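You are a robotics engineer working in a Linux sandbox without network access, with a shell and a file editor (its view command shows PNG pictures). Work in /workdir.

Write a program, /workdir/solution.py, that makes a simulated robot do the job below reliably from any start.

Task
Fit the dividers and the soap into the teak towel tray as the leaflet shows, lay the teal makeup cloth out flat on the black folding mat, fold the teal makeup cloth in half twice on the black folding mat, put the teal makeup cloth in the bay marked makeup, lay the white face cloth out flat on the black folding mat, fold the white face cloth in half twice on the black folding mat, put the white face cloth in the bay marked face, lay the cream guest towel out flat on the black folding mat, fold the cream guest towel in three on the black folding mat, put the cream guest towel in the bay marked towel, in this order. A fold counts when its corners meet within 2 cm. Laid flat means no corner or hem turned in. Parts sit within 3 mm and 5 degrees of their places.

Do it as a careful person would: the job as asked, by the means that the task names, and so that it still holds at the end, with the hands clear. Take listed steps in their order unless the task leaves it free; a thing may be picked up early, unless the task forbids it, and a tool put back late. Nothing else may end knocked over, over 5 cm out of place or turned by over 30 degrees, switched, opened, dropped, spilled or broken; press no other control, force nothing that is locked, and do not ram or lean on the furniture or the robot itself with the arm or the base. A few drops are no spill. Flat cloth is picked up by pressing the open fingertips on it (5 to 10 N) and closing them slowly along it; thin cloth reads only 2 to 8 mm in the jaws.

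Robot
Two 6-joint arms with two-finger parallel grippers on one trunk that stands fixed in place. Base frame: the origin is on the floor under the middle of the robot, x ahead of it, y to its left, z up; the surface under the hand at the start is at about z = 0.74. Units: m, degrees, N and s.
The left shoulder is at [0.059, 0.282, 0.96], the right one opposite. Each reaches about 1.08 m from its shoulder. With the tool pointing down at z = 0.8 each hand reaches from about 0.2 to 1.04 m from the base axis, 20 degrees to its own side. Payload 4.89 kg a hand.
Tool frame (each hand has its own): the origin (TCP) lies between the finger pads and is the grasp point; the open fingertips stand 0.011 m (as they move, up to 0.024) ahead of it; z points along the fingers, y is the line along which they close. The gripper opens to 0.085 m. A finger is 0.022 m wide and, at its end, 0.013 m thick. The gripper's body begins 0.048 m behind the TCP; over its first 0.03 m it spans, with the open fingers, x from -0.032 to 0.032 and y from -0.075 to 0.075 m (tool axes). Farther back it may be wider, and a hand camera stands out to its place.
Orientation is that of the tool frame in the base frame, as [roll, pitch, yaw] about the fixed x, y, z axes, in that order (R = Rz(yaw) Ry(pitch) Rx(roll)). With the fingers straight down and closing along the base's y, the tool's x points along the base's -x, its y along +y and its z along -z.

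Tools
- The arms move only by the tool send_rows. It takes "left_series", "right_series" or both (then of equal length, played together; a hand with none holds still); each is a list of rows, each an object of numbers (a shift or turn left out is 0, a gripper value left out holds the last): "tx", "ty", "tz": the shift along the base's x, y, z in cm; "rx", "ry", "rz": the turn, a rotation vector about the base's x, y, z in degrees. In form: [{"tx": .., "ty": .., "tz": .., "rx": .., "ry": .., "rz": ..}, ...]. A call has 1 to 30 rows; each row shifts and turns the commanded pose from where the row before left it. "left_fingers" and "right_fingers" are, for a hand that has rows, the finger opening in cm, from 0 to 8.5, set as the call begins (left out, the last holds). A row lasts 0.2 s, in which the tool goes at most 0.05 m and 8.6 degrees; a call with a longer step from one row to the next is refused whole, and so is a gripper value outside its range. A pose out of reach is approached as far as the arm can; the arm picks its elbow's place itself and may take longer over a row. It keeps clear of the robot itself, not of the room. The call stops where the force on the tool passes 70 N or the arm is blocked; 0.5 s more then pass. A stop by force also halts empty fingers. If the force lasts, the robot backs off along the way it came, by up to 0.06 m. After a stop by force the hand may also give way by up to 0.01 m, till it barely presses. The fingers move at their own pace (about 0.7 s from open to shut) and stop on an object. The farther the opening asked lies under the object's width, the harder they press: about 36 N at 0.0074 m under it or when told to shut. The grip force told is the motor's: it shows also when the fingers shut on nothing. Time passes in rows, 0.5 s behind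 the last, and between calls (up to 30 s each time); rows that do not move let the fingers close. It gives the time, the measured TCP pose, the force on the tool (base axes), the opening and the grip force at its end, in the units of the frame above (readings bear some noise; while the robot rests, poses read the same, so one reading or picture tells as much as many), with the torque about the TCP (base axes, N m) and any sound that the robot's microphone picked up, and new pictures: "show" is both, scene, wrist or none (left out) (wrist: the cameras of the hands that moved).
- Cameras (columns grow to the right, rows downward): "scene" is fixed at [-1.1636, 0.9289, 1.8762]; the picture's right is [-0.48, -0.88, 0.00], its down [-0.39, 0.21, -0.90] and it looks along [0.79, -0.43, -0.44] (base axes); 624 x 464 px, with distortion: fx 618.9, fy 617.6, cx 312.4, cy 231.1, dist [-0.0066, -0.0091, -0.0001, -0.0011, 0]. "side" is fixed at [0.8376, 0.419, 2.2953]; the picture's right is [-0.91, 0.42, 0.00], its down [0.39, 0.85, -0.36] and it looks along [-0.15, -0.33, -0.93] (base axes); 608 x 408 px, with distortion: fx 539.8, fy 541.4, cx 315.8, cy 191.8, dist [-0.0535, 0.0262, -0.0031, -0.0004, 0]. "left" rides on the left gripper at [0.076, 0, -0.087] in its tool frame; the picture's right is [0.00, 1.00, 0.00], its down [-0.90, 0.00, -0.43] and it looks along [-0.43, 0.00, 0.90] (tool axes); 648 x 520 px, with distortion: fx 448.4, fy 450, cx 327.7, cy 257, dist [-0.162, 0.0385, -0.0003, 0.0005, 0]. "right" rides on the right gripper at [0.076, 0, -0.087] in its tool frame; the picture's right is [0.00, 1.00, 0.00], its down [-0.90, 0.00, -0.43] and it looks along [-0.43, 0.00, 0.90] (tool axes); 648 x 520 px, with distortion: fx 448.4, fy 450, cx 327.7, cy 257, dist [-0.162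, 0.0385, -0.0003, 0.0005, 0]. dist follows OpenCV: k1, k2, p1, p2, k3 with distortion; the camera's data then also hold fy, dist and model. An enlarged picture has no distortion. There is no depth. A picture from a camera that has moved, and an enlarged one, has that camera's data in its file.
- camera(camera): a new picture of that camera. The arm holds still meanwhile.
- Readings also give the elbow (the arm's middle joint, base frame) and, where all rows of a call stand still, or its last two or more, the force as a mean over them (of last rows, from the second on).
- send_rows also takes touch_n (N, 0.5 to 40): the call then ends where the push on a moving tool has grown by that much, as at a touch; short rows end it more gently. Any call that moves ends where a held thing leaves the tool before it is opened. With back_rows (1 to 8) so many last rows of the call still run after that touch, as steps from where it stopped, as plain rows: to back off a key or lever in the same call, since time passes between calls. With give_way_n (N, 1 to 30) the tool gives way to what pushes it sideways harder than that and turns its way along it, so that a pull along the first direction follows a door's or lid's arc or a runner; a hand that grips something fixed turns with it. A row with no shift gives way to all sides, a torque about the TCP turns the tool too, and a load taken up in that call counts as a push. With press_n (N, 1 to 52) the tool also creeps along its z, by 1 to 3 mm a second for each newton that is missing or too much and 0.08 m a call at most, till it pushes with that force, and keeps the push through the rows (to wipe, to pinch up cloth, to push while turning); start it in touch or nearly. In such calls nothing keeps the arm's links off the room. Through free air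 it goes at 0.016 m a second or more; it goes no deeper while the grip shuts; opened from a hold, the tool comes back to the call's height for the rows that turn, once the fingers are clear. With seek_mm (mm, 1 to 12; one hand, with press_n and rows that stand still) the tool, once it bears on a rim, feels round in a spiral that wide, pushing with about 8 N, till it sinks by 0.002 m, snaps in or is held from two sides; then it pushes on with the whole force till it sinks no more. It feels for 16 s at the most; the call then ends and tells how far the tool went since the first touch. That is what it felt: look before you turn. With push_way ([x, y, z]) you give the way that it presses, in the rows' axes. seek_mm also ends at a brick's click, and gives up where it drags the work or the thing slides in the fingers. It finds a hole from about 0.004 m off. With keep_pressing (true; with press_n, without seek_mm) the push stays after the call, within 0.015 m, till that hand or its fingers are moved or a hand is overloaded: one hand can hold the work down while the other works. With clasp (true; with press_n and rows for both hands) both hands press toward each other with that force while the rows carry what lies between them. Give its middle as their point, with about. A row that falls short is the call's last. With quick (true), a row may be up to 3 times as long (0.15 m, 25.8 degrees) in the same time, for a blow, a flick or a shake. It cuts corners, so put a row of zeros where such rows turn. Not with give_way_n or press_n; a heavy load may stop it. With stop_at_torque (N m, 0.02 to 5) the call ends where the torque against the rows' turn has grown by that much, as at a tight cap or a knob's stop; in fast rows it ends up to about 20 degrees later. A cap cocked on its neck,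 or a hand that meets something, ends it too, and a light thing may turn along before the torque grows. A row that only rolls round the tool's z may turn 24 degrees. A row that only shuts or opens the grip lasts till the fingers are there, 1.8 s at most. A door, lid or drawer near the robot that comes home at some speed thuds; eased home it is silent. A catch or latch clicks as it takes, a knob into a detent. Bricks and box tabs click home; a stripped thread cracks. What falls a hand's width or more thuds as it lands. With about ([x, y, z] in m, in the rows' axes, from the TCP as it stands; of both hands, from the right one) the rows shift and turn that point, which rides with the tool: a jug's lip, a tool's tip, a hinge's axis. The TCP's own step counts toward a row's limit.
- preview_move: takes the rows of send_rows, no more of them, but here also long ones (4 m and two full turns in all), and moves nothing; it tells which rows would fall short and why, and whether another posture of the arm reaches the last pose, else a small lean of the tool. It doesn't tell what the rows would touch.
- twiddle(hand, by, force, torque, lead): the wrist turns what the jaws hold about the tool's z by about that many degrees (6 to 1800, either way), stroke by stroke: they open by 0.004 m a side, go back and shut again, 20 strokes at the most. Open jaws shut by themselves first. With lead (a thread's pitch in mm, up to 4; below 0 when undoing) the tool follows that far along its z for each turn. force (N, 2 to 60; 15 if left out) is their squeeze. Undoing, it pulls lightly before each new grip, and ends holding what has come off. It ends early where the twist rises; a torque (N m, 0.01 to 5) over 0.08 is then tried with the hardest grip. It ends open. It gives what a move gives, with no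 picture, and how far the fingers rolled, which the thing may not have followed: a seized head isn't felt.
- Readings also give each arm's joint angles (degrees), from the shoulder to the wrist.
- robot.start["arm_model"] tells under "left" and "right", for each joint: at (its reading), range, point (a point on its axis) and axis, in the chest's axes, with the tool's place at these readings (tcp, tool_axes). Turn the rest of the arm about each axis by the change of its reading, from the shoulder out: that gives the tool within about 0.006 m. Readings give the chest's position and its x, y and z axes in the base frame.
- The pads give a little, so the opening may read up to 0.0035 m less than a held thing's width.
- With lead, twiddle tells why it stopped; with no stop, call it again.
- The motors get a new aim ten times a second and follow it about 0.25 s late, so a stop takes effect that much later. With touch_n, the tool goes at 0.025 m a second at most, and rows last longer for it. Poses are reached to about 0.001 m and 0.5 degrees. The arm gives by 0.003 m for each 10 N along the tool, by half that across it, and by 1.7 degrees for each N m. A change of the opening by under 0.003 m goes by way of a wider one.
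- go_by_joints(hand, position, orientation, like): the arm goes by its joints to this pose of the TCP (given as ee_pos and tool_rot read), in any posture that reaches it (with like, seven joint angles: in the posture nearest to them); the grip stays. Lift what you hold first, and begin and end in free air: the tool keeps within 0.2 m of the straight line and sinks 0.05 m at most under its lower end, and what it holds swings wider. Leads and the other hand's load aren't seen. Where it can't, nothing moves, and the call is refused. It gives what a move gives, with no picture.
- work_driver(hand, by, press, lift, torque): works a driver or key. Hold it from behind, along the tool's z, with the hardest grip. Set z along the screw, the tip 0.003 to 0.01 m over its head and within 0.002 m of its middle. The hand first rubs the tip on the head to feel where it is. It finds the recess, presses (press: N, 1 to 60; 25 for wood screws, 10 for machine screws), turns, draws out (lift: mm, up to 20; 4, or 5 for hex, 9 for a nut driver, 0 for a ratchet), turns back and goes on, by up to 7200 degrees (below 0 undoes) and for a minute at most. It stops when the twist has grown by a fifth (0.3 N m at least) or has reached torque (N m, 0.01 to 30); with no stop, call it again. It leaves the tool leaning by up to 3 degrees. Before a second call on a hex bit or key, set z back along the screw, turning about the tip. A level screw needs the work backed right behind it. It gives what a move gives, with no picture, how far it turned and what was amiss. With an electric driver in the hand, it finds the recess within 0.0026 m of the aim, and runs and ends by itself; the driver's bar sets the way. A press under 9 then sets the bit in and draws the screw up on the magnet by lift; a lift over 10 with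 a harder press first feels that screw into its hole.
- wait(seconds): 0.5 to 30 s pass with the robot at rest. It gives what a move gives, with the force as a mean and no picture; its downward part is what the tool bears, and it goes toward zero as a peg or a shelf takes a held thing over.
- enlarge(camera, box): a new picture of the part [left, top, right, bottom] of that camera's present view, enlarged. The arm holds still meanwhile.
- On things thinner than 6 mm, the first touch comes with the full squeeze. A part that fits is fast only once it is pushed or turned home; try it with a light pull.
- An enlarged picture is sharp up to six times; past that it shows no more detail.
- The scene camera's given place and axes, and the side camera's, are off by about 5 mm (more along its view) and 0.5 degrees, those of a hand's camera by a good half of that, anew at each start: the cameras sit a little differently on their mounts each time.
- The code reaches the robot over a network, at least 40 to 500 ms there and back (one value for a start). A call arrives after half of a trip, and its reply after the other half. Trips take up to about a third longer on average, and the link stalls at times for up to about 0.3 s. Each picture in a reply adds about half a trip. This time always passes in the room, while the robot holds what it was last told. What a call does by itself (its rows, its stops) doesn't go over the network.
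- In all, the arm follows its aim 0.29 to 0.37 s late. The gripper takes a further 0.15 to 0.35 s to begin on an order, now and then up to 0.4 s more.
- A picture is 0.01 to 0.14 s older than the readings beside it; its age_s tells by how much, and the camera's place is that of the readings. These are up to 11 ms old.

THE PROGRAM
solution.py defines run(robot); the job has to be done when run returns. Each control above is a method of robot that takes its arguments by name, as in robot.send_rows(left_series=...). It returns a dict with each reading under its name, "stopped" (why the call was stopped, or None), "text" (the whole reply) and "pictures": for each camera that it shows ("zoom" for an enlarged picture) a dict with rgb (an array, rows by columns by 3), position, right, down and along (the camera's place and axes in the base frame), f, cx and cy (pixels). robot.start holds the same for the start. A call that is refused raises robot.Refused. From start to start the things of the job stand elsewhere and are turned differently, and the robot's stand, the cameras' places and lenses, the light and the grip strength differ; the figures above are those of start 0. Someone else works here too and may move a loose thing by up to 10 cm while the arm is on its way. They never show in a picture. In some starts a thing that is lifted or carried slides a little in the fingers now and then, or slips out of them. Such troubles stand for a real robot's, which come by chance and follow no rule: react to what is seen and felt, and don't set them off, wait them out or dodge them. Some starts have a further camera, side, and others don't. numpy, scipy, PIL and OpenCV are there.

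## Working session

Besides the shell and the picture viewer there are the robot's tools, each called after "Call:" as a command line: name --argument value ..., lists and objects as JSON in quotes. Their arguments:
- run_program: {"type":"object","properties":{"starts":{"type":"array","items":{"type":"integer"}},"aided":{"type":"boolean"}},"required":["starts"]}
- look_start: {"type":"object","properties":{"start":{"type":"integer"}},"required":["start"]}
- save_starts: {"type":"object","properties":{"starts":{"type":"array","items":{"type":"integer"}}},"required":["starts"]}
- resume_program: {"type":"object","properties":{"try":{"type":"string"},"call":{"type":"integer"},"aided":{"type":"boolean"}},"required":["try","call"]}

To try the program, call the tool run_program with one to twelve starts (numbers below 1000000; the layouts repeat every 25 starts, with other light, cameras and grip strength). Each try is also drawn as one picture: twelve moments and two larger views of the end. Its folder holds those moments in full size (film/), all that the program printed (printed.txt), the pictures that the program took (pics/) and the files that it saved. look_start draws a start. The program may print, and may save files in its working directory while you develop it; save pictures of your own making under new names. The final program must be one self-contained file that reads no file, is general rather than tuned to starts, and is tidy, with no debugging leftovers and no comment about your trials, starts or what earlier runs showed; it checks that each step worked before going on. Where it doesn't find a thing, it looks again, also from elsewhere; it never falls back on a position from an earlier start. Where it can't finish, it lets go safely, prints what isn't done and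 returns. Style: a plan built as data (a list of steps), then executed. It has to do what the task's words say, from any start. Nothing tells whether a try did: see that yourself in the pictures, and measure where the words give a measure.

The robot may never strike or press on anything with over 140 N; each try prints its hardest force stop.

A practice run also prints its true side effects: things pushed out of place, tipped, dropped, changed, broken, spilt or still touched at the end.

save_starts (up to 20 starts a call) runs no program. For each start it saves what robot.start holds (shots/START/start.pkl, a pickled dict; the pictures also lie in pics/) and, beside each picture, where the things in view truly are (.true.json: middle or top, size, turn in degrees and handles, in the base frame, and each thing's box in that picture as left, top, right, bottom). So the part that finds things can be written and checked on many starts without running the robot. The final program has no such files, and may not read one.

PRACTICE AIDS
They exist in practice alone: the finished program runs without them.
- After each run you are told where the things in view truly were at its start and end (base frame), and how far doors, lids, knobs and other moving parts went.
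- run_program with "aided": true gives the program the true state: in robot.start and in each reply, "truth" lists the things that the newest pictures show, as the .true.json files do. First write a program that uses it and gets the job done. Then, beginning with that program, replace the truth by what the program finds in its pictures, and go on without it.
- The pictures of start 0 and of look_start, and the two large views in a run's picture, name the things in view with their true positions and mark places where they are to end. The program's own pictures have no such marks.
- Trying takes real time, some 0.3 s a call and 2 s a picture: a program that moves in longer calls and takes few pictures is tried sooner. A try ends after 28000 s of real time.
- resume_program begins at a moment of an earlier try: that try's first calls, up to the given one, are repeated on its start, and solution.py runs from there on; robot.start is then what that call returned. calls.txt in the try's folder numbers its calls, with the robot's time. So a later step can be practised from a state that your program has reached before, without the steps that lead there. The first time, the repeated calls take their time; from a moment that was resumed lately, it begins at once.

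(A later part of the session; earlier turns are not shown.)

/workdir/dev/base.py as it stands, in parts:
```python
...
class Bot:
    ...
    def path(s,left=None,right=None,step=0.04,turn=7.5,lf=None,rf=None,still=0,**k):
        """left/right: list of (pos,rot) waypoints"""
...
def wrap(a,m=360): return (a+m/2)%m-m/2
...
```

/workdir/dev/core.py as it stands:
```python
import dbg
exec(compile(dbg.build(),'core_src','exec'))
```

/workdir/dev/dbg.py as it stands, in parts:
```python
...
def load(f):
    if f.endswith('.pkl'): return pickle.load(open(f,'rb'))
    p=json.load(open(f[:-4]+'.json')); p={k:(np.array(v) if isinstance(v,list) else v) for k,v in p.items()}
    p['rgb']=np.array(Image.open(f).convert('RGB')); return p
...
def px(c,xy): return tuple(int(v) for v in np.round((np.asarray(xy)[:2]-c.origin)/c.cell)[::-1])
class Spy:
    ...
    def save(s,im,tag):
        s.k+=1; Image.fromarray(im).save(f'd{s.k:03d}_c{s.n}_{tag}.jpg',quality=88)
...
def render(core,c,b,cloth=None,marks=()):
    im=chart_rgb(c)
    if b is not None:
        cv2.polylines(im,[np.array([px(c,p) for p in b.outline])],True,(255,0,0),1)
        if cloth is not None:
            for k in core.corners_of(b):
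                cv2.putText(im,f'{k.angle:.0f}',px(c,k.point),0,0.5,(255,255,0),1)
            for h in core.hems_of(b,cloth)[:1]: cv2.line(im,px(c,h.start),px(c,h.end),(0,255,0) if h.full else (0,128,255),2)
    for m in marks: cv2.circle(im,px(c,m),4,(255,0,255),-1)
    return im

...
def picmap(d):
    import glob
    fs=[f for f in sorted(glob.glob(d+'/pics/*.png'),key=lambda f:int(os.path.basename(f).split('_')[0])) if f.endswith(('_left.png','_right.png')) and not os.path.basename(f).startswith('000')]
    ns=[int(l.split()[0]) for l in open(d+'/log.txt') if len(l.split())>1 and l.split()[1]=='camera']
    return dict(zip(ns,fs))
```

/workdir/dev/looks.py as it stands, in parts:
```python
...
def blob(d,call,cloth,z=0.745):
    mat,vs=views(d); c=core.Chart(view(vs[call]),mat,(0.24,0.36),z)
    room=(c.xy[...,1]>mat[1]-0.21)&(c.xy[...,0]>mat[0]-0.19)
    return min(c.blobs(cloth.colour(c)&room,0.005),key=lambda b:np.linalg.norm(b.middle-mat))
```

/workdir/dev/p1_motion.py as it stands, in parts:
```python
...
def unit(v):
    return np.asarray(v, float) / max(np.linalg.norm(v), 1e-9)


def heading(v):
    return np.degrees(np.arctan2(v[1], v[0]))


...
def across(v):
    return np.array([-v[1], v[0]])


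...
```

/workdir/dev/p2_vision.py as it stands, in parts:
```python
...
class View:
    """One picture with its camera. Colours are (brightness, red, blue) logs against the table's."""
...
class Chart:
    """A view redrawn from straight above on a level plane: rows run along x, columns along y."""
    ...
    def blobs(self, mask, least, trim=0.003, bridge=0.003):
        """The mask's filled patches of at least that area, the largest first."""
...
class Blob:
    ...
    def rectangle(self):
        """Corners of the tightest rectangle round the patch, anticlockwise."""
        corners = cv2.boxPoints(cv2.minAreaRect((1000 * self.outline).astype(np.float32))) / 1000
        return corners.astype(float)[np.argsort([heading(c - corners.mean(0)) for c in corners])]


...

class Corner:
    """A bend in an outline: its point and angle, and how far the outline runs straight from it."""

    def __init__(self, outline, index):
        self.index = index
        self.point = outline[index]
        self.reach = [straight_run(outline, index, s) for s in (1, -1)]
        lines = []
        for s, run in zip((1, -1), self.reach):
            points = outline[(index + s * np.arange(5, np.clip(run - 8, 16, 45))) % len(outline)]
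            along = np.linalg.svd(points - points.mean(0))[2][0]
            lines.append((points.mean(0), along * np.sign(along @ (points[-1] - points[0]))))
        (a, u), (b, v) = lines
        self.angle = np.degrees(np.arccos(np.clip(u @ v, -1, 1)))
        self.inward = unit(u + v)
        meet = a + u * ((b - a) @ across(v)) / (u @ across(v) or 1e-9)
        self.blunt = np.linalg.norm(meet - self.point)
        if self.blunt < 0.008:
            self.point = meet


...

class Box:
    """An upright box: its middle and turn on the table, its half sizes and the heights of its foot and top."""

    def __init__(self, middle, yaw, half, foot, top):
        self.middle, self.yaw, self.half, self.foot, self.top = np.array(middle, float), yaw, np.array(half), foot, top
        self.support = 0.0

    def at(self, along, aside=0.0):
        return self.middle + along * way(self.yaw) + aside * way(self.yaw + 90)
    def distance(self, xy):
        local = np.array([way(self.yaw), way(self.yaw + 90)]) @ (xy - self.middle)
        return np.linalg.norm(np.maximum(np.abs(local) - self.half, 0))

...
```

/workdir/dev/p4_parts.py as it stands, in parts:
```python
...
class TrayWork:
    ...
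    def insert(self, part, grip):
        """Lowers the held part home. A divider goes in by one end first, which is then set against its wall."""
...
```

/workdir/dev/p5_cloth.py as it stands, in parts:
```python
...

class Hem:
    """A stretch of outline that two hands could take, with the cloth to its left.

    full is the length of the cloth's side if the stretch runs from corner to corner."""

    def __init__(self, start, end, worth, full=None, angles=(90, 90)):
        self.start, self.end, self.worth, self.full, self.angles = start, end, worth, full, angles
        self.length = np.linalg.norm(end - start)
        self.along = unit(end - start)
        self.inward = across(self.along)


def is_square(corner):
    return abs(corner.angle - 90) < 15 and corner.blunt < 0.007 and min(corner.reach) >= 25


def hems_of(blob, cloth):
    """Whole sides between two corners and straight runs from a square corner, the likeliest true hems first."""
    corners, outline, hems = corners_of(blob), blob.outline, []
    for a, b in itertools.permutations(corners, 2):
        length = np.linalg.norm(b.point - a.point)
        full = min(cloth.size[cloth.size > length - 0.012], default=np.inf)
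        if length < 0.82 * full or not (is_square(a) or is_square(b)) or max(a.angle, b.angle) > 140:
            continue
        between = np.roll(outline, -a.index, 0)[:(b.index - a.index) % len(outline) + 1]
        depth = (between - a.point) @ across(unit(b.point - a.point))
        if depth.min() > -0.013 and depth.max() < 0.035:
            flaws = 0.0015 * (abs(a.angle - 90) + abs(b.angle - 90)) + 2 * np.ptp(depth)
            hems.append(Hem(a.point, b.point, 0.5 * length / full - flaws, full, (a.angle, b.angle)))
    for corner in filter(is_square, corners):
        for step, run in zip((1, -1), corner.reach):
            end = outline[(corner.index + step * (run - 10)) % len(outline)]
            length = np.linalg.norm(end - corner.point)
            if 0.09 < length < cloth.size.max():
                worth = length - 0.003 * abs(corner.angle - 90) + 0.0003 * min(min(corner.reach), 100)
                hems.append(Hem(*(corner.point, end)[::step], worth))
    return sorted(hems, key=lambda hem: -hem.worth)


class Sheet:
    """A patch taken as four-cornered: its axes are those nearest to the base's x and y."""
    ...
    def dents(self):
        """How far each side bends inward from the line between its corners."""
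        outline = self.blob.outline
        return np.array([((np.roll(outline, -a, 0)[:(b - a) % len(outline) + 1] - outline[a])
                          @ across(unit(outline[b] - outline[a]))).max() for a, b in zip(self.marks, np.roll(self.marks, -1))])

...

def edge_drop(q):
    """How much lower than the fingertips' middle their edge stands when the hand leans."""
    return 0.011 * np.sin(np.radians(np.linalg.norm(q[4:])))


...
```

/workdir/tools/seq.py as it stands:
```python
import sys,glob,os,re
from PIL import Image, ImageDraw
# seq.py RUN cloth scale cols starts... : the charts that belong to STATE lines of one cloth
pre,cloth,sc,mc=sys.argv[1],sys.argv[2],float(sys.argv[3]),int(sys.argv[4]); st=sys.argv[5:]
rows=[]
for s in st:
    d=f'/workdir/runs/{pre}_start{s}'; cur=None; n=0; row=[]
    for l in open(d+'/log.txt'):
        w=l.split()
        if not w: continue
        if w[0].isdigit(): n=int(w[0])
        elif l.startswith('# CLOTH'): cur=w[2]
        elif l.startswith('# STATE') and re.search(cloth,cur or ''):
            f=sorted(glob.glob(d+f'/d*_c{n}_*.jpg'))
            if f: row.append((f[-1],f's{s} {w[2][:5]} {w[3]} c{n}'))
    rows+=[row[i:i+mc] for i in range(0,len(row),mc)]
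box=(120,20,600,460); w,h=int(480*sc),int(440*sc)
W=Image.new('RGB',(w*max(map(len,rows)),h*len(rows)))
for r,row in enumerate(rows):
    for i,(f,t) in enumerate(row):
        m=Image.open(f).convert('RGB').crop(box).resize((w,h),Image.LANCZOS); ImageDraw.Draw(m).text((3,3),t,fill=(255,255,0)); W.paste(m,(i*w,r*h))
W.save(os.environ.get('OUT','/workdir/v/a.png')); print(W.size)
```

```bash
cd /workdir; grep -B14 -A3 '^# pressed long' runs/020_start0/log.txt | cut -c1-260; echo; grep -A16 '^# hover \[ 0.878' runs/020_start6/log.txt | cut -c1-330; echo ...; grep -A14 '^# hover \[ 0.867' runs/020_start6/log.txt | cut -c1-330; grep -n -B3 -A2 '70 N\|force' runs/020_start6/log.txt | cut -c1-300 | head -30
```

```text
30 t=54.1 (1) 2  R [0.6164,-0.4553,0.853] [-180,3,180] F[0.2,0.1,-0.1] w0.006 g34.8 
# settle [0.428 0.079 0.62 ] [ 0.188  0.112 -0.09 ]
31 t=55.2 (1) 2  R [0.6149,-0.4557,0.8527] [-180,3,180] F[0.5,-0.3,-0.9] w0.006 g34.7 
# settle [-1.072 -0.333  0.32 ] [-0.312  0.111 -0.117]
32 t=56.3 (1) 2  R [0.6163,-0.4554,0.8526] [-180,3,-180] F[-0.2,-1.0,-0.7] w0.006 g34.5 
# settle [ 0.328 -0.021  0.22 ] [ 0.188  0.112 -0.09 ]
33 t=57.6 (1) 3 {'touch_n': 6} R [0.6155,-0.4551,0.8378] [180,3,-180] F[0.5,-0.3,-1.3] w0.006 g34.9 
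# entered [-0.514  0.364 -0.582] [0.293 0.011 0.115]
34 t=61.0 (3) 14 {'touch_n': 12} R [0.6139,-0.4558,0.7977] [180,1,180] F[-1.0,0.5,1.1] w0.006 g34.9 TOUCH
# inserted long divider [-1.719 -0.344  4.202] [-0.209  0.701  0.095]
35 t=62.8 (1) 1 {'right_fingers': 1.44} R [0.6141,-0.4558,0.798] [-180,0,180] F[-0.3,0.2,-0.5] w0.0142 g0.0 
36 t=64.1 (1) 3  R [0.613,-0.4561,0.8317] [180,1,180] F[0.5,1.2,-0.3] w0.0142 g0.0 
37 t=66.0 (1) 6 {'right_fingers': 0} R [0.6382,-0.4551,0.827] [-180,0,180] F[-0.2,0.5,0.0] w0.0001 g28.7 
38 t=67.5 (1) 4 {'touch_n': 10} R [0.638,-0.4552,0.8157] [-180,0,180] F[-0.2,-0.4,9.6] w0.0001 g26.0 
# pressed long divider -0.006000000000000005 [-0.2 -0.4  9.6]
39 t=68.6 (1) 2  R [0.6379,-0.4551,0.8627] [179,0,180] F[-0.7,-1.1,-0.1] w0.0001 g28.6 
# TROUBLE fit the long divider is not seated
40 t=69.9 (1) 1 {'left_fingers': 8.5, 'right_fingers': 1.51} L [0.3997,0.3503,1.0433] [-180,0,120] F[-0.6,0.0,0.1] w0.0851 g0.1 R [0.6378,-0.455,0.8629] [179,0,180] F[0.0,0.0,-1.0] w0.0148 g0.2 

# hover [ 0.878 -0.072] 80.43189251980252 0.7631578947368421
73 t=143.4 (1) 4 {'right_fingers': 8.5} R [0.8767,-0.0746,0.8007] [180,0,171] F[0.4,0.2,0.3] w0.0852 g0.0 
74 t=145.7 (1) 5 {'touch_n': 5} R [0.8773,-0.0739,0.7705] [-180,0,171] F[0.1,-0.7,0.3] w0.0852 g0.1 
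75 t=148.1 (1) 1 {'right_fingers': 0} R [0.8773,-0.0739,0.7708] [-180,0,170] F[0.5,-0.1,1.1] w0.0719 g27.5 
# grasped [ 0.571 -0.296 -0.2  ] [-0.203 -0.115 -0.082]
76 t=149.9 (1) 4  R [0.8774,-0.0741,0.7952] [-180,0,170] F[-0.9,0.0,-0.9] w0.0719 g27.6 
77 t=152.4 (2) 18  R [0.7885,-0.1695,0.8403] [180,0,173] F[1.0,0.6,0.0] w0.0001 g20.1 stopped in row 8 (right hand): the held thing left the tool; the commanded pose is now the measured one
# TROUBLE fit the soap is not between the fingers
78 t=154.1 (1) 1 {'left_fingers': 8.5, 'right_fingers': 1.51} L [0.4443,0.4494,1.0448] [180,0,120] F[0.2,-0.3,0.5] w0.085 g0.1 R [0.7895,-0.1674,0.8404] [180,0,173] F[0.2,0.4,-0.4] w0.0147 g0.2 
79 t=155.3 (1) 1  L [0.4443,0.4495,1.0448] [180,0,120] F[0.0,-0.7,-0.3] w0.085 g0.0 
80 t=156.8 (1) 2  R [0.7883,-0.1693,0.9245] [180,0,173] F[-0.5,0.0,1.1] w0.0147 g0.0 
81 t=159.5 (1) 8 {'right_fingers': 8.5} L [0.4445,0.4493,1.0448] [180,0,120] F[0.2,-0.5,-1.0] w0.085 g0.0 R [0.7053,-0.3499,1.2303] [180,-12,180] F[0.1,0.6,-0.7] w0.0856 g0.1 
82 camera {'camera': 'right'}
# tray 0.8880552649497986 [ 0.683 -0.348] 0.041618790423489135 1.0
83 t=163.2 (1) 6 {'right_fingers': 8.5} L [0.4442,0.4497,1.0449] [180,0,120] F[0.8,-0.3,0.4] w0.085 g0.1 R [0.7778,-0.1066,1.1518] [173,1,-180] F[0.5,0.6,0.6] w0.0856 g0.1 
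84 camera {'camera': 'right'}
# spot soap 0.9666296243667603 [ 0.864 -0.086] 85.0
...
# hover [ 0.867 -0.084] 84.07380721818136 0.7631578947368421
89 t=173.1 (1) 4 {'right_fingers': 8.5} R [0.8661,-0.0849,0.8011] [-180,0,174] F[0.2,0.2,-0.1] w0.0856 g0.0 
90 t=175.3 (1) 6 {'touch_n': 5} R [0.8664,-0.0858,0.7707] [-180,0,173] F[-0.4,0.4,-0.3] w0.0856 g0.0 
91 t=177.7 (1) 1 {'right_fingers': 0} R [0.8663,-0.0855,0.7709] [-180,0,173] F[0.5,1.8,0.8] w0.0721 g27.9 
# grasped [-0.055 -0.653 -0.1  ] [-0.328 -0.099  0.012]
92 t=180.2 (1) 4  R [0.8663,-0.0854,0.7956] [-180,0,173] F[-0.4,-0.4,1.5] w0.0211 g0.0 stopped in row 4 (right hand): the held thing left the tool; the commanded pose is now the measured one
# TROUBLE fit stopped in row 4 (right hand): the held thing left the tool; the commanded pose is now the measured one
93 t=182.3 (1) 1 {'left_fingers': 8.5, 'right_fingers': 3.61} L [0.4442,0.4495,1.0449] [180,0,120] F[0.2,0.7,-0.1] w0.085 g0.2 R [0.8663,-0.0854,0.7956] [-180,0,173] F[-0.1,0.3,0.2] w0.036 g0.1 
94 t=183.6 (1) 1  L [0.4442,0.4495,1.0449] [180,0,120] F[-0.9,0.0,-0.2] w0.085 g0.1 
95 t=185.2 (1) 3  R [0.8665,-0.0853,0.9239] [-180,0,173] F[0.3,0.5,0.3] w0.036 g0.0 
# CLOTH cream guest towel {'second': 'across', 'w2': 0.044, 'w2b': 0.042, 'inset2': 0.006, 'w3': 0.068, 'flip': True, 'low': 0.01}
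96 t=189.7 (2) 12 {'left_fingers': 8.5} L [0.7631,0.3628,1.138] [-180,-12,-180] F[0.5,-0.4,0.0] w0.085 g0.1 R [0.447,-0.3897,1.045] [-180,0,-120] F[1.0,0.2,-0.3] w0.036 g0.0 
97 camera {'camera': 'left'}
98 t=193.6 (1) 5 {'left_fingers': 8.5} L [0.7549,0.1705,1.2235] [-173,4,-180] F[-0.5,0.4,0.8] w0.085 g0.1 R [0.4466,-0.3896,1.0443] [-180,0,-120] F[-0.3,0.2,1.3] w0.036 g0.0 
99 camera {'camera': 'left'}
262-178 t=410.6 (2) 9 {'left_fingers': 5.0} L [0.5092,0.1819,0.828] [-180,0,114] F[-0.8,-1.3,0.1] w0.0504 g0.0 R [0.4441,-0.3897,1.0435] [180,0,-120] F[-0.8,0.1,0.6] w0.0503 g0.1 
263-179 t=412.2 (1) 3  L [0.5083,0.181,0.7718] [180,0,113] F[-0.1,0.0,0.0] w0.0504 g0.1 
264-180 t=414.1 (2) 4 {'press_n': 7} L [0.5088,0.1807,0.7636] [180,0,113] F[-1.0,-0.4,2.4] w0.0504 g0.1 
265:181 t=416.0 (3) 4 {'left_fingers': 0, 'press_n': 7} L [0.5079,0.1806,0.767] [180,0,113] F[0.6,1.3,1.4] w0.0029 g28.0 stops so far: 1, the hardest at 70 N stopped in row 1 (left hand): the force on the tool passed its limit at 70 N (the readings are from after the stop); the commanded pose is now
266:# TROUBLE stopped in row 1 (left hand): the force on the tool passed its limit at 70 N (the readings are from after the stop); the commanded pose is now the measured one
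267:182 t=417.6 (4) 1 {'left_fingers': 1.79, 'right_fingers': 6.53} L [0.5076,0.1803,0.7671] [180,0,113] F[0.3,0.6,-0.6] w0.018 g0.0 R [0.4441,-0.3897,1.0435] [-180,0,-120] F[-0.4,0.9,0.0] w0.0653 g0.0 stops so far: 1, the hardest at 70 N
268:183 t=419.5 (2) 4  L [0.5075,0.1813,0.9245] [180,0,113] F[0.1,-0.7,0.2] w0.018 g0.0 stops so far: 1, the hardest at 70 N
269:184 t=420.8 (1) 1  R [0.4441,-0.3897,1.0435] [-180,0,-120] F[-0.4,0.3,-0.3] w0.0653 g0.1 stops so far: 1, the hardest at 70 N
270:185 t=423.6 (1) 9 {'left_fingers': 8.5} L [0.6248,0.0138,1.1358] [180,-14,-180] F[-0.2,-0.5,-0.5] w0.0854 g0.1 R [0.4449,-0.406,1.0447] [-180,0,-120] F[0.0,-0.3,-0.4] w0.0653 g0.0 stops so far: 1, the hardest at 70 N
271-186 camera {'camera': 'left'}
272-# STATE stretch 0.511 [213.87  384.086 217.497 115.384] [299.606 303.031] [ 4.706  6.594  0.    25.126] [-55.972 -11.095]
273-# no route [ 0.52  -0.186] [ 0.683 -0.03 ]
274-# no route [ 0.526 -0.179] [ 0.683 -0.03 ]
275-# drag_out [0.493 0.206] 26.554822048835582
276:187 t=427.8 (2) 9 {'left_fingers': 5.0} L [0.5071,0.1797,0.8277] [-180,0,118] F[-0.3,0.6,-0.1] w0.0503 g0.1 R [0.4451,-0.3895,1.0438] [180,0,-120] F[0.0,-0.2,-0.5] w0.0653 g0.1 stops so far: 1, the hardest at 70 N
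277:188 t=429.5 (1) 3  L [0.5071,0.1795,0.7713] [180,0,118] F[-0.8,-0.1,-0.2] w0.0503 g0.1 stops so far: 1, the hardest at 70 N
278:189 t=431.4 (1) 4 {'press_n': 7} L [0.5065,0.1797,0.7637] [180,0,118] F[-1.2,0.7,3.6] w0.0503 g0.5 stops so far: 1, the hardest at 70 N
279:190 t=434.2 (4) 4 {'left_fingers': 0, 'press_n': 7} L [0.5062,0.1789,0.7672] [180,0,118] F[-2.5,0.1,6.3] w0.0031 g27.6 stops so far: 1, the hardest at 70 N
280-# closed [('left', 0.0031, 27.6)]
281-# pinched 0.05 [('left', 0.0031, 27.6, 0)]
282:191 t=440.9 (18) 28  L [0.6887,0.2287,0.7766] [180,0,75] F[-0.2,0.1,1.1] w0.0031 g28.1 stops so far: 1, the hardest at 70 N
283:192 t=442.5 (3) 1 {'left_fingers': 3.5} L [0.6886,0.2284,0.7767] [180,0,75] F[-0.7,0.0,0.2] w0.0353 g0.1 stops so far: 1, the hardest at 70 N
284:193 t=444.0 (1) 2  L [0.6895,0.2277,0.8496] [180,0,75] F[-0.3,-0.1,0.4] w0.0353 g0.0 stops so far: 1, the hardest at 70 N
285:194 t=447.9 (2) 14 {'left_fingers': 8.5} L [0.6748,0.0463,1.1382] [-178,-11,180] F[-0.9,-0.5,-0.5] w0.0855 g0.0 R [0.445,-0.3895,1.0439] [180,0,-120] F[0.7,-0.3,0.4] w0.0653 g0.0 stops so far: 1, the hardest at 70 N
286-195 camera {'camera': 'left'}
287-# STATE drag 0.33 [  7.317 352.671 180.565 303.437] [358.161 301.166] [ 0.    37.744 38.461  0.062] [ 0.193 76.184]
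288-# spread [ 0.688 -0.046] [0.694 0.259] 0.305 0.325 87 {'right': -45, 'left': -120} [-1. -0.] {'second': 'across', 'w2': 0.044, 'w2b': 0.042, 'inset2': 0.006, 'w3': 0.068, 'flip': True, 'low': 0.01, 'skew': 1, 'rel': 'sweep', 'inset': 0.024, 'tag': 'diagsweep'}
289:196 t=452.8 (2) 10 {'left_fingers': 4.2, 'right_fingers': 4.2} L [0.6865,0.2441,0.8275] [-178,0,147] F[-0.8,-0.4,0.4] w0.0421 g0.0 R [0.675,-0.034,0.8261] [179,0,-139] F[0.3,0.5,-0.3] w0.0423 g0.1 stops so far: 1, the hardest at 70 N
290:197 t=455.3 (3) 3  L [0.6867,0.2463,0.7716] [-179,0,147] F[-0.4,0.2,0.1] w0.0421 g0.1 R [0.6752,-0.0335,0.7731] [179,0,-139] F[0.0,-0.2,0.3] w0.0423 g0.1 stops so far: 1, the hardest at 70 N
291:198 t=457.2 (4) 4 {'press_n': 7} L [0.6869,0.2459,0.7662] [-178,0,147] F[-2.0,0.9,8.2] w0.0423 g1.0 R [0.6752,-0.0338,0.7657] [179,0,-139] F[-2.9,-1.3,11.4] w0.0427 g1.4 stops so far: 1, the hardest at 70 N
```

```bash
cd /workdir; grep -h -E '^# (pressed|pocket|inserted)' runs/020_start*/log.txt | sort -k2,3 | cut -c1-110; for s in 0 1 2 3 4 6 7 9 11 14 15 19; do grep -m1 -B1 '^# CLOTH' runs/020_start$s/log.txt | head -1 | cut -c1-5; done | tr '\n' ' '; grep -h -c . runs/020_start0/log.txt; ls runs/020_start0 | head -3; cat tools/pair.py
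```

```text
# inserted long divider [-1.23   0.997 -4.   ] [ 0.049 -0.1   -0.   ]
# inserted long divider [-1.322  0.475 -4.1  ] [-0.15   0.1   -0.201]
# inserted long divider [-1.375 -0.657 -4.103] [-0.123  0.099 -0.091]
# inserted long divider [-1.516  0.636 -0.823] [0.003 0.105 0.1  ]
# inserted long divider [-1.708  0.244 -4.1  ] [-0.059 -0.    -0.1  ]
# inserted long divider [-1.719 -0.344  4.202] [-0.209  0.701  0.095]
# inserted long divider [-1.752  1.145  0.6  ] [ 0.052 -0.1   -0.1  ]
# inserted long divider [-2.011  0.157 -3.956] [-0.08 -0.   -0.  ]
# inserted long divider [-2.012  0.181 -0.101] [-0.214  0.3    0.101]
# inserted long divider [-2.179 -1.142 -4.2  ] [0.031 0.001 0.202]
# inserted long divider [-2.292  0.49  -4.2  ] [-0.001  0.1    0.1  ]
# inserted short divider [ 0.065  1.665 14.838] [-0.132  0.329 -0.013]
# inserted short divider [ 0.114  2.169 -4.   ] [-0.011  0.3   -0.   ]
# inserted short divider [ 0.55  2.85 -4.4 ] [ 0.146  0.1   -0.1  ]
# inserted short divider [ 0.594  1.72  -4.   ] [-0.094 -0.2    0.2  ]
# inserted short divider [ 0.984  2.844 -4.   ] [-0.05   0.1   -0.101]
# inserted short divider [-0.43   1.187  0.5  ] [-0.114 -0.101 -0.1  ]
# inserted short divider [-0.732  1.873  0.402] [-0.194  0.097 -0.4  ]
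# inserted short divider [0.179 1.163 0.5  ] [0.132 0.199 0.1  ]
# inserted short divider [0.192 1.967 0.7  ] [ 0.16   0.201 -0.099]
# inserted short divider [0.242 2.355 0.6  ] [-0.023 -0.2    0.   ]
# inserted short divider [0.314 2.067 0.4  ] [ 0.219 -0.    -0.198]
# inserted short divider [0.677 1.033 0.401] [ 0.052 -0.199 -0.2  ]
# inserted soap [ 0.509 -0.502 -0.1  ] [-0.154  0.2   -0.001]
# inserted soap [ 0.665 -1.108  0.335] [-0.205  0.3   -0.154]
# inserted soap [ 0.713 -0.016  0.1  ] [ 0.357 -0.1   -0.101]
# inserted soap [ 0.88  -1.739  0.1  ] [ 0.112  0.    -0.   ]
# inserted soap [ 1.684 -0.405  0.1  ] [ 0.104  0.1   -0.1  ]
# inserted soap [-0.078 -0.228  0.2  ] [-0.031 -0.1   -0.1  ]
# inserted soap [-0.124  0.16   0.5  ] [-0.016  0.002 -0.   ]
# inserted soap [-0.239 -0.439 -0.1  ] [0.271 0.    0.099]
# inserted soap [-0.248 -0.049  0.4  ] [ 0.538  0.002 -0.199]
# inserted soap [-0.257 -0.109 -0.2  ] [ 0.187  0.1   -0.   ]
# inserted soap [-0.428 -0.336  0.   ] [0.196 0.2   0.001]
# pocket [ 0.584 -0.464] -0.04850244085477584 0.7368421052631579 1.0
# pocket [ 1.556 -1.998] 0.21687459526246755 0.7894736842105263 1.0
# pocket [-0.049  0.449] 0.05607599017822906 0.7105263157894737 1.0
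# pocket [-0.249  0.928] -0.21535564145362684 0.7631578947368421 0.9891304347826086
# pocket [-0.364 -0.101] 0.06656895674971963 0.7368421052631579 1.0
# pocket [-100.5  -57. ] -5.125800231021074 0.0 1.0
# pocket [-2.249  1.314] 0.475257680579503 0.7631578947368421 1.0
# pocket [-2.398  2.463] -0.0003341469072211112 0.7631578947368421 1.0
# pocket [0.235 0.159] 0.8164773846172437 0.7894736842105263 1.0
# pocket [0.239 2.747] -0.6428632050321426 0.7631578947368421 1.0
# pocket [0.296 0.137] -0.28874195702761085 0.7631578947368421 1.0
# pressed long divider -0.00019981722992867823 [-0.9 -0.3  1.5]
# pressed long divider -0.000200000000000089 [0.4 0.8 0.6]
# pressed long divider -0.0002996344603583001 [ 0.6 -0.7  1.1]
# pressed long divider -0.0002999268918935094 [ 0.5 -0.5  0.7]
# pressed long divider -0.0002999634459189826 [0.7 0.2 1.2]
# pressed long divider -0.0003999634459189716 [-0.2  0.   0.5]
# pressed long divider -0.0003999634459189716 [-0.6 -0.2  1. ]
# pressed long divider -0.006000000000000005 [-0.2 -0.4  9.6]
# pressed long divider -1.1102230246251565e-16 [0.5 0.  1.4]
# pressed long divider -9.996344591900463e-05 [-0.4 -0.5  1.1]
# pressed long divider -9.996344591900463e-05 [0.7 0.1 0.9]
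# pressed short divider -0.0001993420323862516 [-0.4  0.8  2.2]
# pressed short divider -0.00019985378378706287 [ 0.5 -1.2  2.2]
# pressed short divider -0.00019996344591899362 [-0.2  0.1  1.9]
# pressed short divider -0.0002995247997296113 [0.1 0.2 1.8]
# pressed short divider -0.0002999634459189826 [-0.4  0.9  1.2]
# pressed short divider -0.0003990861588849537 [0.8 0.  0.9]
# pressed short divider -0.0004997075684647356 [0.5 0.  1.4]
# pressed short divider -9.952479972963335e-05 [-0.4 -0.4  1. ]
# pressed short divider -9.970756846477968e-05 [-0.5 -0.1  0.6]
# pressed short divider -9.996344591900463e-05 [0.2 0.4 0.9]
# pressed short divider 3.28986061615133e-07 [-0.1 -0.7  1.3]
# poc # poc # poc # poc # poc 95 t= # poc # poc # poc # poc # poc # poc 594
calls.txt
d001_c104_heap.jpg
d002_c106_heap.jpg
import sys,glob,os,re
from PIL import Image, ImageDraw
# pair.py RUN regex cellw cellh cols starts...: pictures fitted into cells; charts are cropped round the middle by env CROP
pre,rx,w,h,mc=sys.argv[1],sys.argv[2],int(sys.argv[3]),int(sys.argv[4]),int(sys.argv[5]); st=sys.argv[6:]
S=lambda d:d.split('start')[-1].split('_')[0]
ds=[d for d in sorted(glob.glob(f'/workdir/runs/{pre}_*'),key=lambda d:int(S(d))) if not st or S(d) in st]
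rows=[[(d,f) for f in sorted(glob.glob(d+'/d*.jpg')) if re.search(rx,os.path.basename(f))] for d in ds]
if not os.environ.get('ROWS'): rows=[sum(rows,[])]
rows=[r[i:i+mc] for r in rows for i in range(0,len(r),mc)]
C=int(os.environ.get('CROP',130))
W=Image.new('RGB',(w*max(map(len,rows)),h*len(rows)))
for r,row in enumerate(rows):
    for i,(d,f) in enumerate(row):
        m=Image.open(f).convert('RGB')
        if m.size==(720,480): m=m.crop((360-C*w//h,240-C,360+C*w//h,240+C))
        m=m.resize((w,h),Image.LANCZOS); b=os.path.basename(f)[:-4].split('_')
        ImageDraw.Draw(m).text((3,3),f"s{S(d)} {int(b[0][1:])} "+'_'.join(b[2:]),fill=(255,255,0)); W.paste(m,(i*w,r*h))
W.save(os.environ.get('OUT','/workdir/v/a.png')); print(W.size)
```

```bash
cd /workdir; python tools/seq.py 020 'teal|cream' 0.42 10 15 14 3 2 >/dev/null; python - <<'E'
from PIL import Image
m=Image.open('/workdir/v/a.png'); print(m.size)
E
```

```text
(2010, 2208)
```

View /workdir/v/a.png

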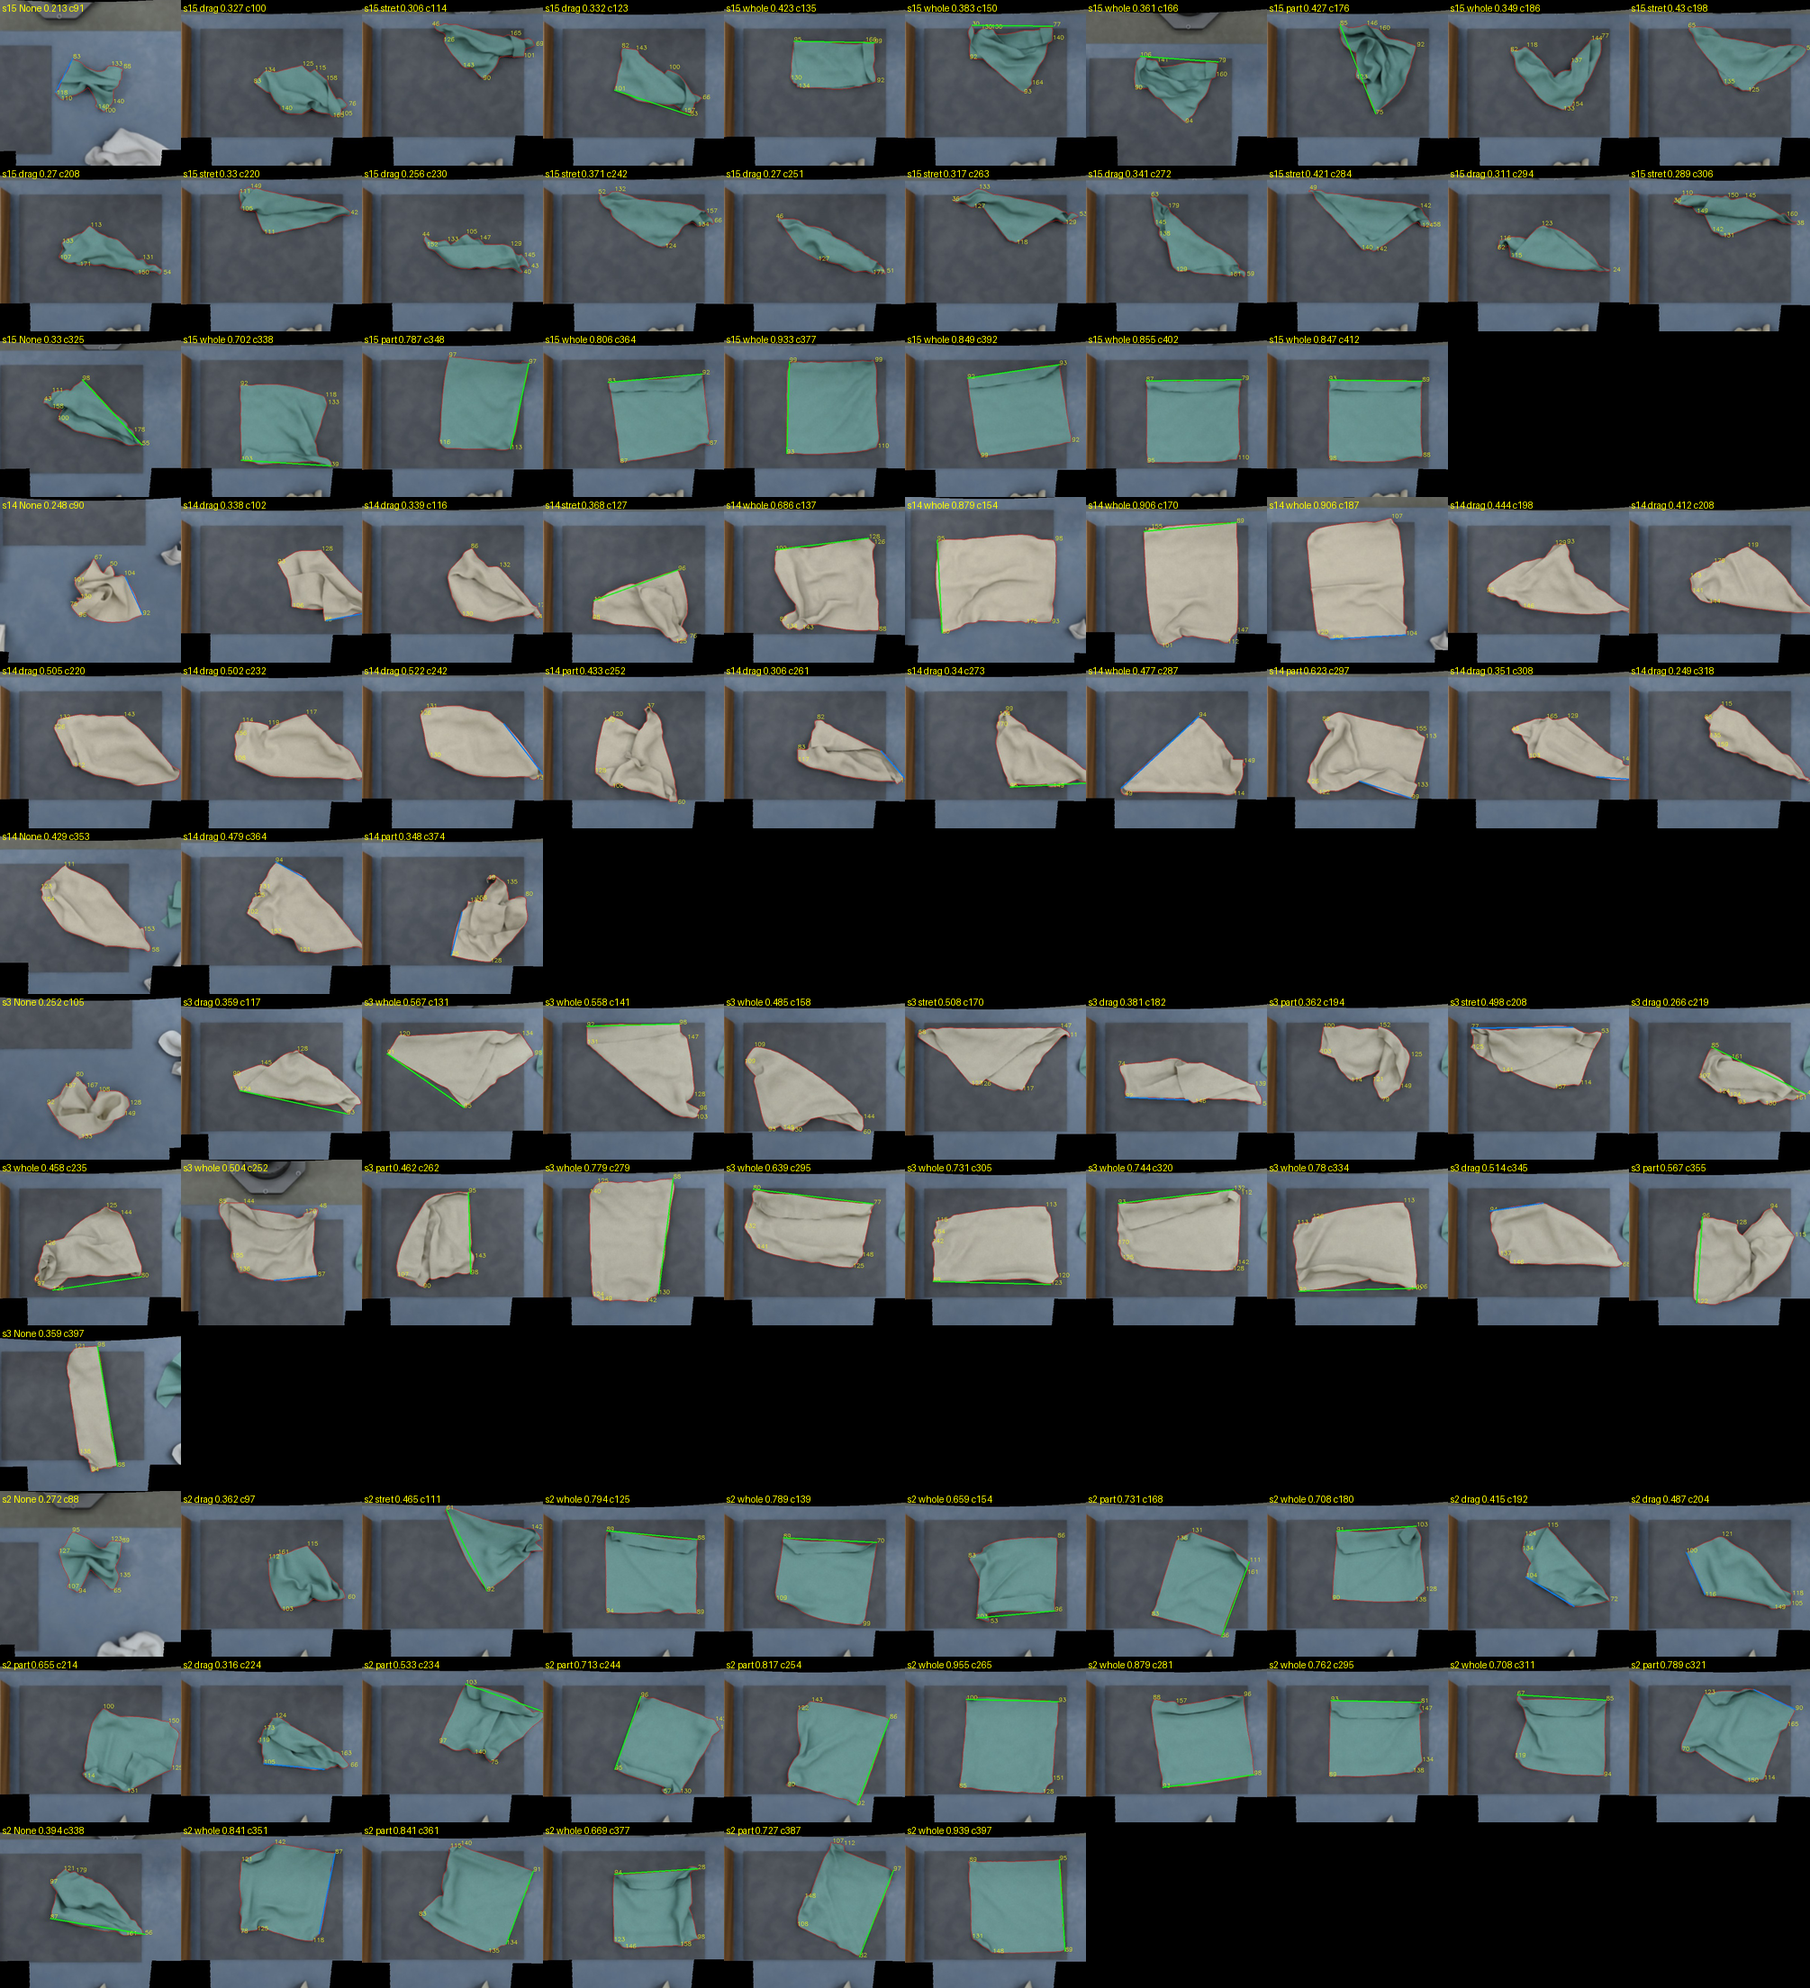

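```bash
cd /workdir; cp dev/p5_cloth.py dev/old_p5d.txt; cp dev/p2_vision.py dev/old_p2.txt; python - <<'E'
s=open('dev/p2_vision.py').read()
a=s.index('class Corner:'); b=s.index('class Box:')
s=s[:a]+'''def stretch_of(outline, first, last):
    return np.roll(outline, -first, 0)[:(last - first) % len(outline) + 1]


class Line:
    """The straight line through a stretch of outline, but for that part of it at either end."""

    def __init__(self, points, skip=0.1):
        cut = int(skip * len(points))
        middle = points[cut:len(points) - cut].mean(0)
        along = np.linalg.svd(points[cut:len(points) - cut] - middle, full_matrices=False)[2][0]
        self.along = along * np.sign(along @ (points[-1] - points[0]))
        self.start, self.end = (middle + self.along * ((p - middle) @ self.along) for p in (points[0], points[-1]))
        self.length = np.linalg.norm(self.end - self.start)
        self.bend = np.ptp((points - middle) @ across(self.along))

    def meet(self, other):
        normal = across(other.along)
        return self.end + self.along * ((other.start - self.end) @ normal) / (self.along @ normal or 1e-9)


class Corner:
    """Where two straight sides of an outline meet, and how far short of that point the outline stays."""

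    def __init__(self, outline, before, after):
        self.before, self.after = before, after
        self.angle = 180 - wrap(heading(after.along) - heading(before.along))
        self.point = before.meet(after)
        if np.linalg.norm(outline - self.point, axis=1).min() > 0.026 or not 55 < self.angle < 135:
            self.point = (before.end + after.start) / 2
        gaps = np.linalg.norm(outline - self.point, axis=1)
        self.index, self.blunt = gaps.argmin(), gaps.min()
        self.squareness = (np.exp(-((self.angle - 90) / 19) ** 2) * min(1, min(before.length, after.length) / 0.055)
                           * np.interp(self.blunt, (0.005, 0.025), (1, 0.6)))


def corners_of(blob):
    """The outward corners between the straight sides of a patch's outline, in order."""
    outline = blob.outline
    rough = cv2.approxPolyDP((1000 * outline).astype(np.float32), 2, True)[:, 0] / 1000
    marks = sorted(set(spatial.distance.cdist(rough, outline).argmin(1)))
    while len(marks) > 3:
        joined = [Line(stretch_of(outline, a, b)) for a, b in zip(np.roll(marks, 1), np.roll(marks, -1))]
        bends = [line.bend / (0.004 + 0.025 * line.length) for line in joined]
        if min(bends) > 1:
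            break
        del marks[np.argmin(bends)]
    sides = [Line(stretch_of(outline, a, b)) for a, b in zip(marks, np.roll(marks, -1))]
    sides = [side for side in sides if side.length > 0.036]
    corners = [Corner(outline, a, b) for a, b in zip(sides, sides[1:] + sides[:1]) if np.linalg.norm(a.end - b.start) < 0.055]
    return [corner for corner in corners if corner.angle < 155]


def tips_of(blob, span=20):
    """The points at which a patch's outline juts out: each with the way inward and its angle."""
    p = blob.outline
    ahead, behind = np.roll(p, -span, 0) - p, np.roll(p, span, 0) - p
    angle = (heading(behind.T) - heading(ahead.T)) % 360
    sharpest = ndimage.minimum_filter1d(angle, 2 * span - 5, mode="wrap")
    return [(p[i], unit(ahead[i] + behind[i]), angle[i]) for i in np.flatnonzero((angle == sharpest) & (angle < 160))]


'''+s[b:]
open('dev/p2_vision.py','w').write(s)

s=open('dev/p5_cloth.py').read()
a=s.index('class Hem:'); b=s.index('def edge_drop')
s=s[:a]+'''class Hem:
    """A stretch of outline that two hands could take, with the cloth to its left.

    full is the length of the cloth's side if the stretch runs from corner to corner."""

    def __init__(self, start, end, worth, full=None, blunt=(0, 0)):
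        self.start, self.end, self.worth, self.full, self.blunt = start, end, worth, full, blunt
        self.length = np.linalg.norm(end - start)
        self.along = unit(end - start)
        self.inward = across(self.along)


def hems_of(blob, cloth):
    """Whole sides between two corners and straight runs from a square corner, the likeliest true hems first."""
    corners, hems = corners_of(blob), []
    for a, b in itertools.permutations(corners, 2):
        length = np.linalg.norm(b.point - a.point)
        full = min(cloth.size[cloth.size > length - 0.012], default=np.inf)
        if length < 0.85 * full or max(a.squareness, b.squareness) < 0.3 or max(a.angle, b.angle) > 135:
            continue
        depth = (stretch_of(blob.outline, a.index, b.index) - a.point) @ across(unit(b.point - a.point))
        if depth.min() > -0.013 and depth.max() < 0.035:
            worth = 0.22 + 0.14 * (a.squareness + b.squareness) - 4 * abs(full - 0.004 - length) - 3 * np.abs(depth).mean()
            hems.append(Hem(a.point, b.point, worth, full, (a.blunt, b.blunt)))
    for c in corners:
        for start, end, blunt in ((c.point, c.after.end - 0.008 * c.after.along, (c.blunt, 0)),
                                  (c.before.start + 0.008 * c.before.along, c.point, (0, c.blunt))):
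            length = np.linalg.norm(end - start)
            if 0.09 < length < cloth.size.max() - 0.02 and c.squareness > 0.25:
                hems.append(Hem(start, end, (0.04 + min(length, 0.2)) * np.sqrt(c.squareness), None, blunt))
    return sorted(hems, key=lambda hem: -hem.worth)


class Sheet:
    """A patch taken as four-cornered: its axes are those nearest to the base's x and y.

    blunt tells how far the outline stays short of each corner, dents how far each side bends inward."""

    def __init__(self, blob):
        self.blob, outline = blob, blob.outline
        frame = blob.rectangle()
        turn = wrap(heading(frame[1] - frame[0]), 90)
        marks = [np.argmax(outline @ way(turn + 45 + 90 * k)) for k in range(4)]
        edges = [stretch_of(outline, a, b) for a, b in zip(marks, np.roll(marks, -1))]
        self.tips = self.corners = outline[marks]
        self.dents = np.zeros(4)
        if min(map(len, edges)) > 50:
            lines = [Line(edge, 0.15) for edge in edges]
            self.corners = np.array([lines[k - 1].meet(lines[k]) for k in range(4)])
            self.dents = np.array([Line(edge[25:-25]).bend if len(edge) > 60 else 0 for edge in edges])
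        self.blunt = spatial.distance.cdist(self.corners, outline).min(1)
        far_left, near_left, near_right, far_right = self.corners
        self.middle = self.corners.mean(0)
        spans = np.array([far_left + far_right - near_left - near_right, far_left + near_left - far_right - near_right]) / 2
        self.size = np.linalg.norm(spans, axis=1)
        self.x, self.y = spans / self.size[:, None]
        self.sides = np.linalg.norm(np.roll(self.corners, -1, 0) - self.corners, axis=1)
        self.diagonals = np.linalg.norm(self.corners[:2] - self.corners[2:], axis=1)

    def flaws(self, cloth):
        """How far each corner lies inside the outline that the flat cloth would have."""
        half = (cloth.size - 0.004) / 2
        signs = np.array([(1, 1), (-1, 1), (-1, -1), (1, -1)])
        frame = np.array([way(heading(self.x + across(-self.y))), way(heading(self.x + across(-self.y)) + 90)])
        return spatial.distance.cdist(self.middle + (signs * half) @ frame, self.blob.outline).min(1)

    def is_spread(self, cloth, slack):
        return (np.abs(self.sides - np.tile(cloth.size - 0.004, 2)) < slack).all() and np.ptp(self.diagonals) < 1.5 * slack

    def is_flat(self, cloth):
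        return (self.is_spread(cloth, 0.009) and self.blob.area > 0.95 * cloth.size.prod()
                and self.blunt.max() < 0.0065 and self.dents.max() < 0.008)


'''+s[b:]
open('dev/p5_cloth.py','w').write(s)
s=open('dev/dbg.py').read()
s=s.replace("cv2.putText(im,f'{k.angle:.0f}',px(c,k.point),0,0.5,(255,255,0),1)","cv2.putText(im,f'{k.angle:.0f}',px(c,k.point),0,0.5,(255,255,0),1); cv2.circle(im,px(c,k.point),2,(255,255,0),-1)")
open('dev/dbg.py','w').write(s)
E
cat > /tmp/ch.py <<'E'
import sys,glob,os,re,numpy as np,cv2,pickle,time
sys.path.insert(0,'/workdir/dev')
import core,dbg
from PIL import Image, ImageDraw
def states(pre,starts):
    for s in starts:
        d=f'/workdir/runs/{pre}_start{s}'; n=0; pm=dbg.picmap(d)
        for l in open(d+'/log.txt'):
            w=l.split()
            if not w: continue
            if w[0].isdigit(): n=int(w[0])
            elif l.startswith('# CLOTH'): cur=w[2]
            elif l.startswith('# STATE'):
                p=dbg.load(pm[n]); v=core.View(p); a=p['along']; mid=(p['position']+a*(0.745-p['position'][2])/a[2])[:2]-(0.08,0)
                cl={'teal':core.TEAL,'white':core.WHITE,'cream':core.CREAM}[cur]
                c=core.Chart(v,mid,(0.34,0.4),0.745); bs=c.blobs(cl.colour(c),0.005); b=min(bs,key=lambda b:abs(b.area/cl.size.prod()-float(w[3])))
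                c=core.Chart(v,b.middle,(0.19,0.21),0.745); b=c.blobs(cl.colour(c),0.005)[0]
                yield s,n,w[2],cl,c,b
if __name__=='__main__':
    ims=[]
    for s,n,kind,cl,c,b in states(sys.argv[1],sys.argv[2:]):
        t=time.time(); hs=core.hems_of(b,cl); t=time.time()-t
        im=dbg.render(core,c,b,cl)
        for h in hs[1:3]: cv2.line(im,dbg.px(c,h.start),dbg.px(c,h.end),(0,160,0) if h.full else (0,60,200),1)
        sh=core.Sheet(b)
        m=Image.fromarray(im).resize((200,181),Image.LANCZOS); ImageDraw.Draw(m).text((2,2),f's{s} c{n} '+' '.join(f'{h.worth:.2f}' for h in hs[:3]),fill=(255,255,0))
        if b.area/cl.size.prod()>0.9: ImageDraw.Draw(m).text((2,168),' '.join(f'{1000*x:.0f}' for x in sh.blunt)+f' {sh.is_flat(cl)} {t:.2f}s',fill=(0,255,255))
        ims.append(m)
    W=Image.new('RGB',(2000,181*((len(ims)+9)//10)))
    for i,m in enumerate(ims): W.paste(m,(i%10*200,i//10*181))
    W.save('/workdir/v/a.png'); print(W.size)
E
python /tmp/ch.py 020 15 14 3 2
```

```text
(2000, 1810)
```

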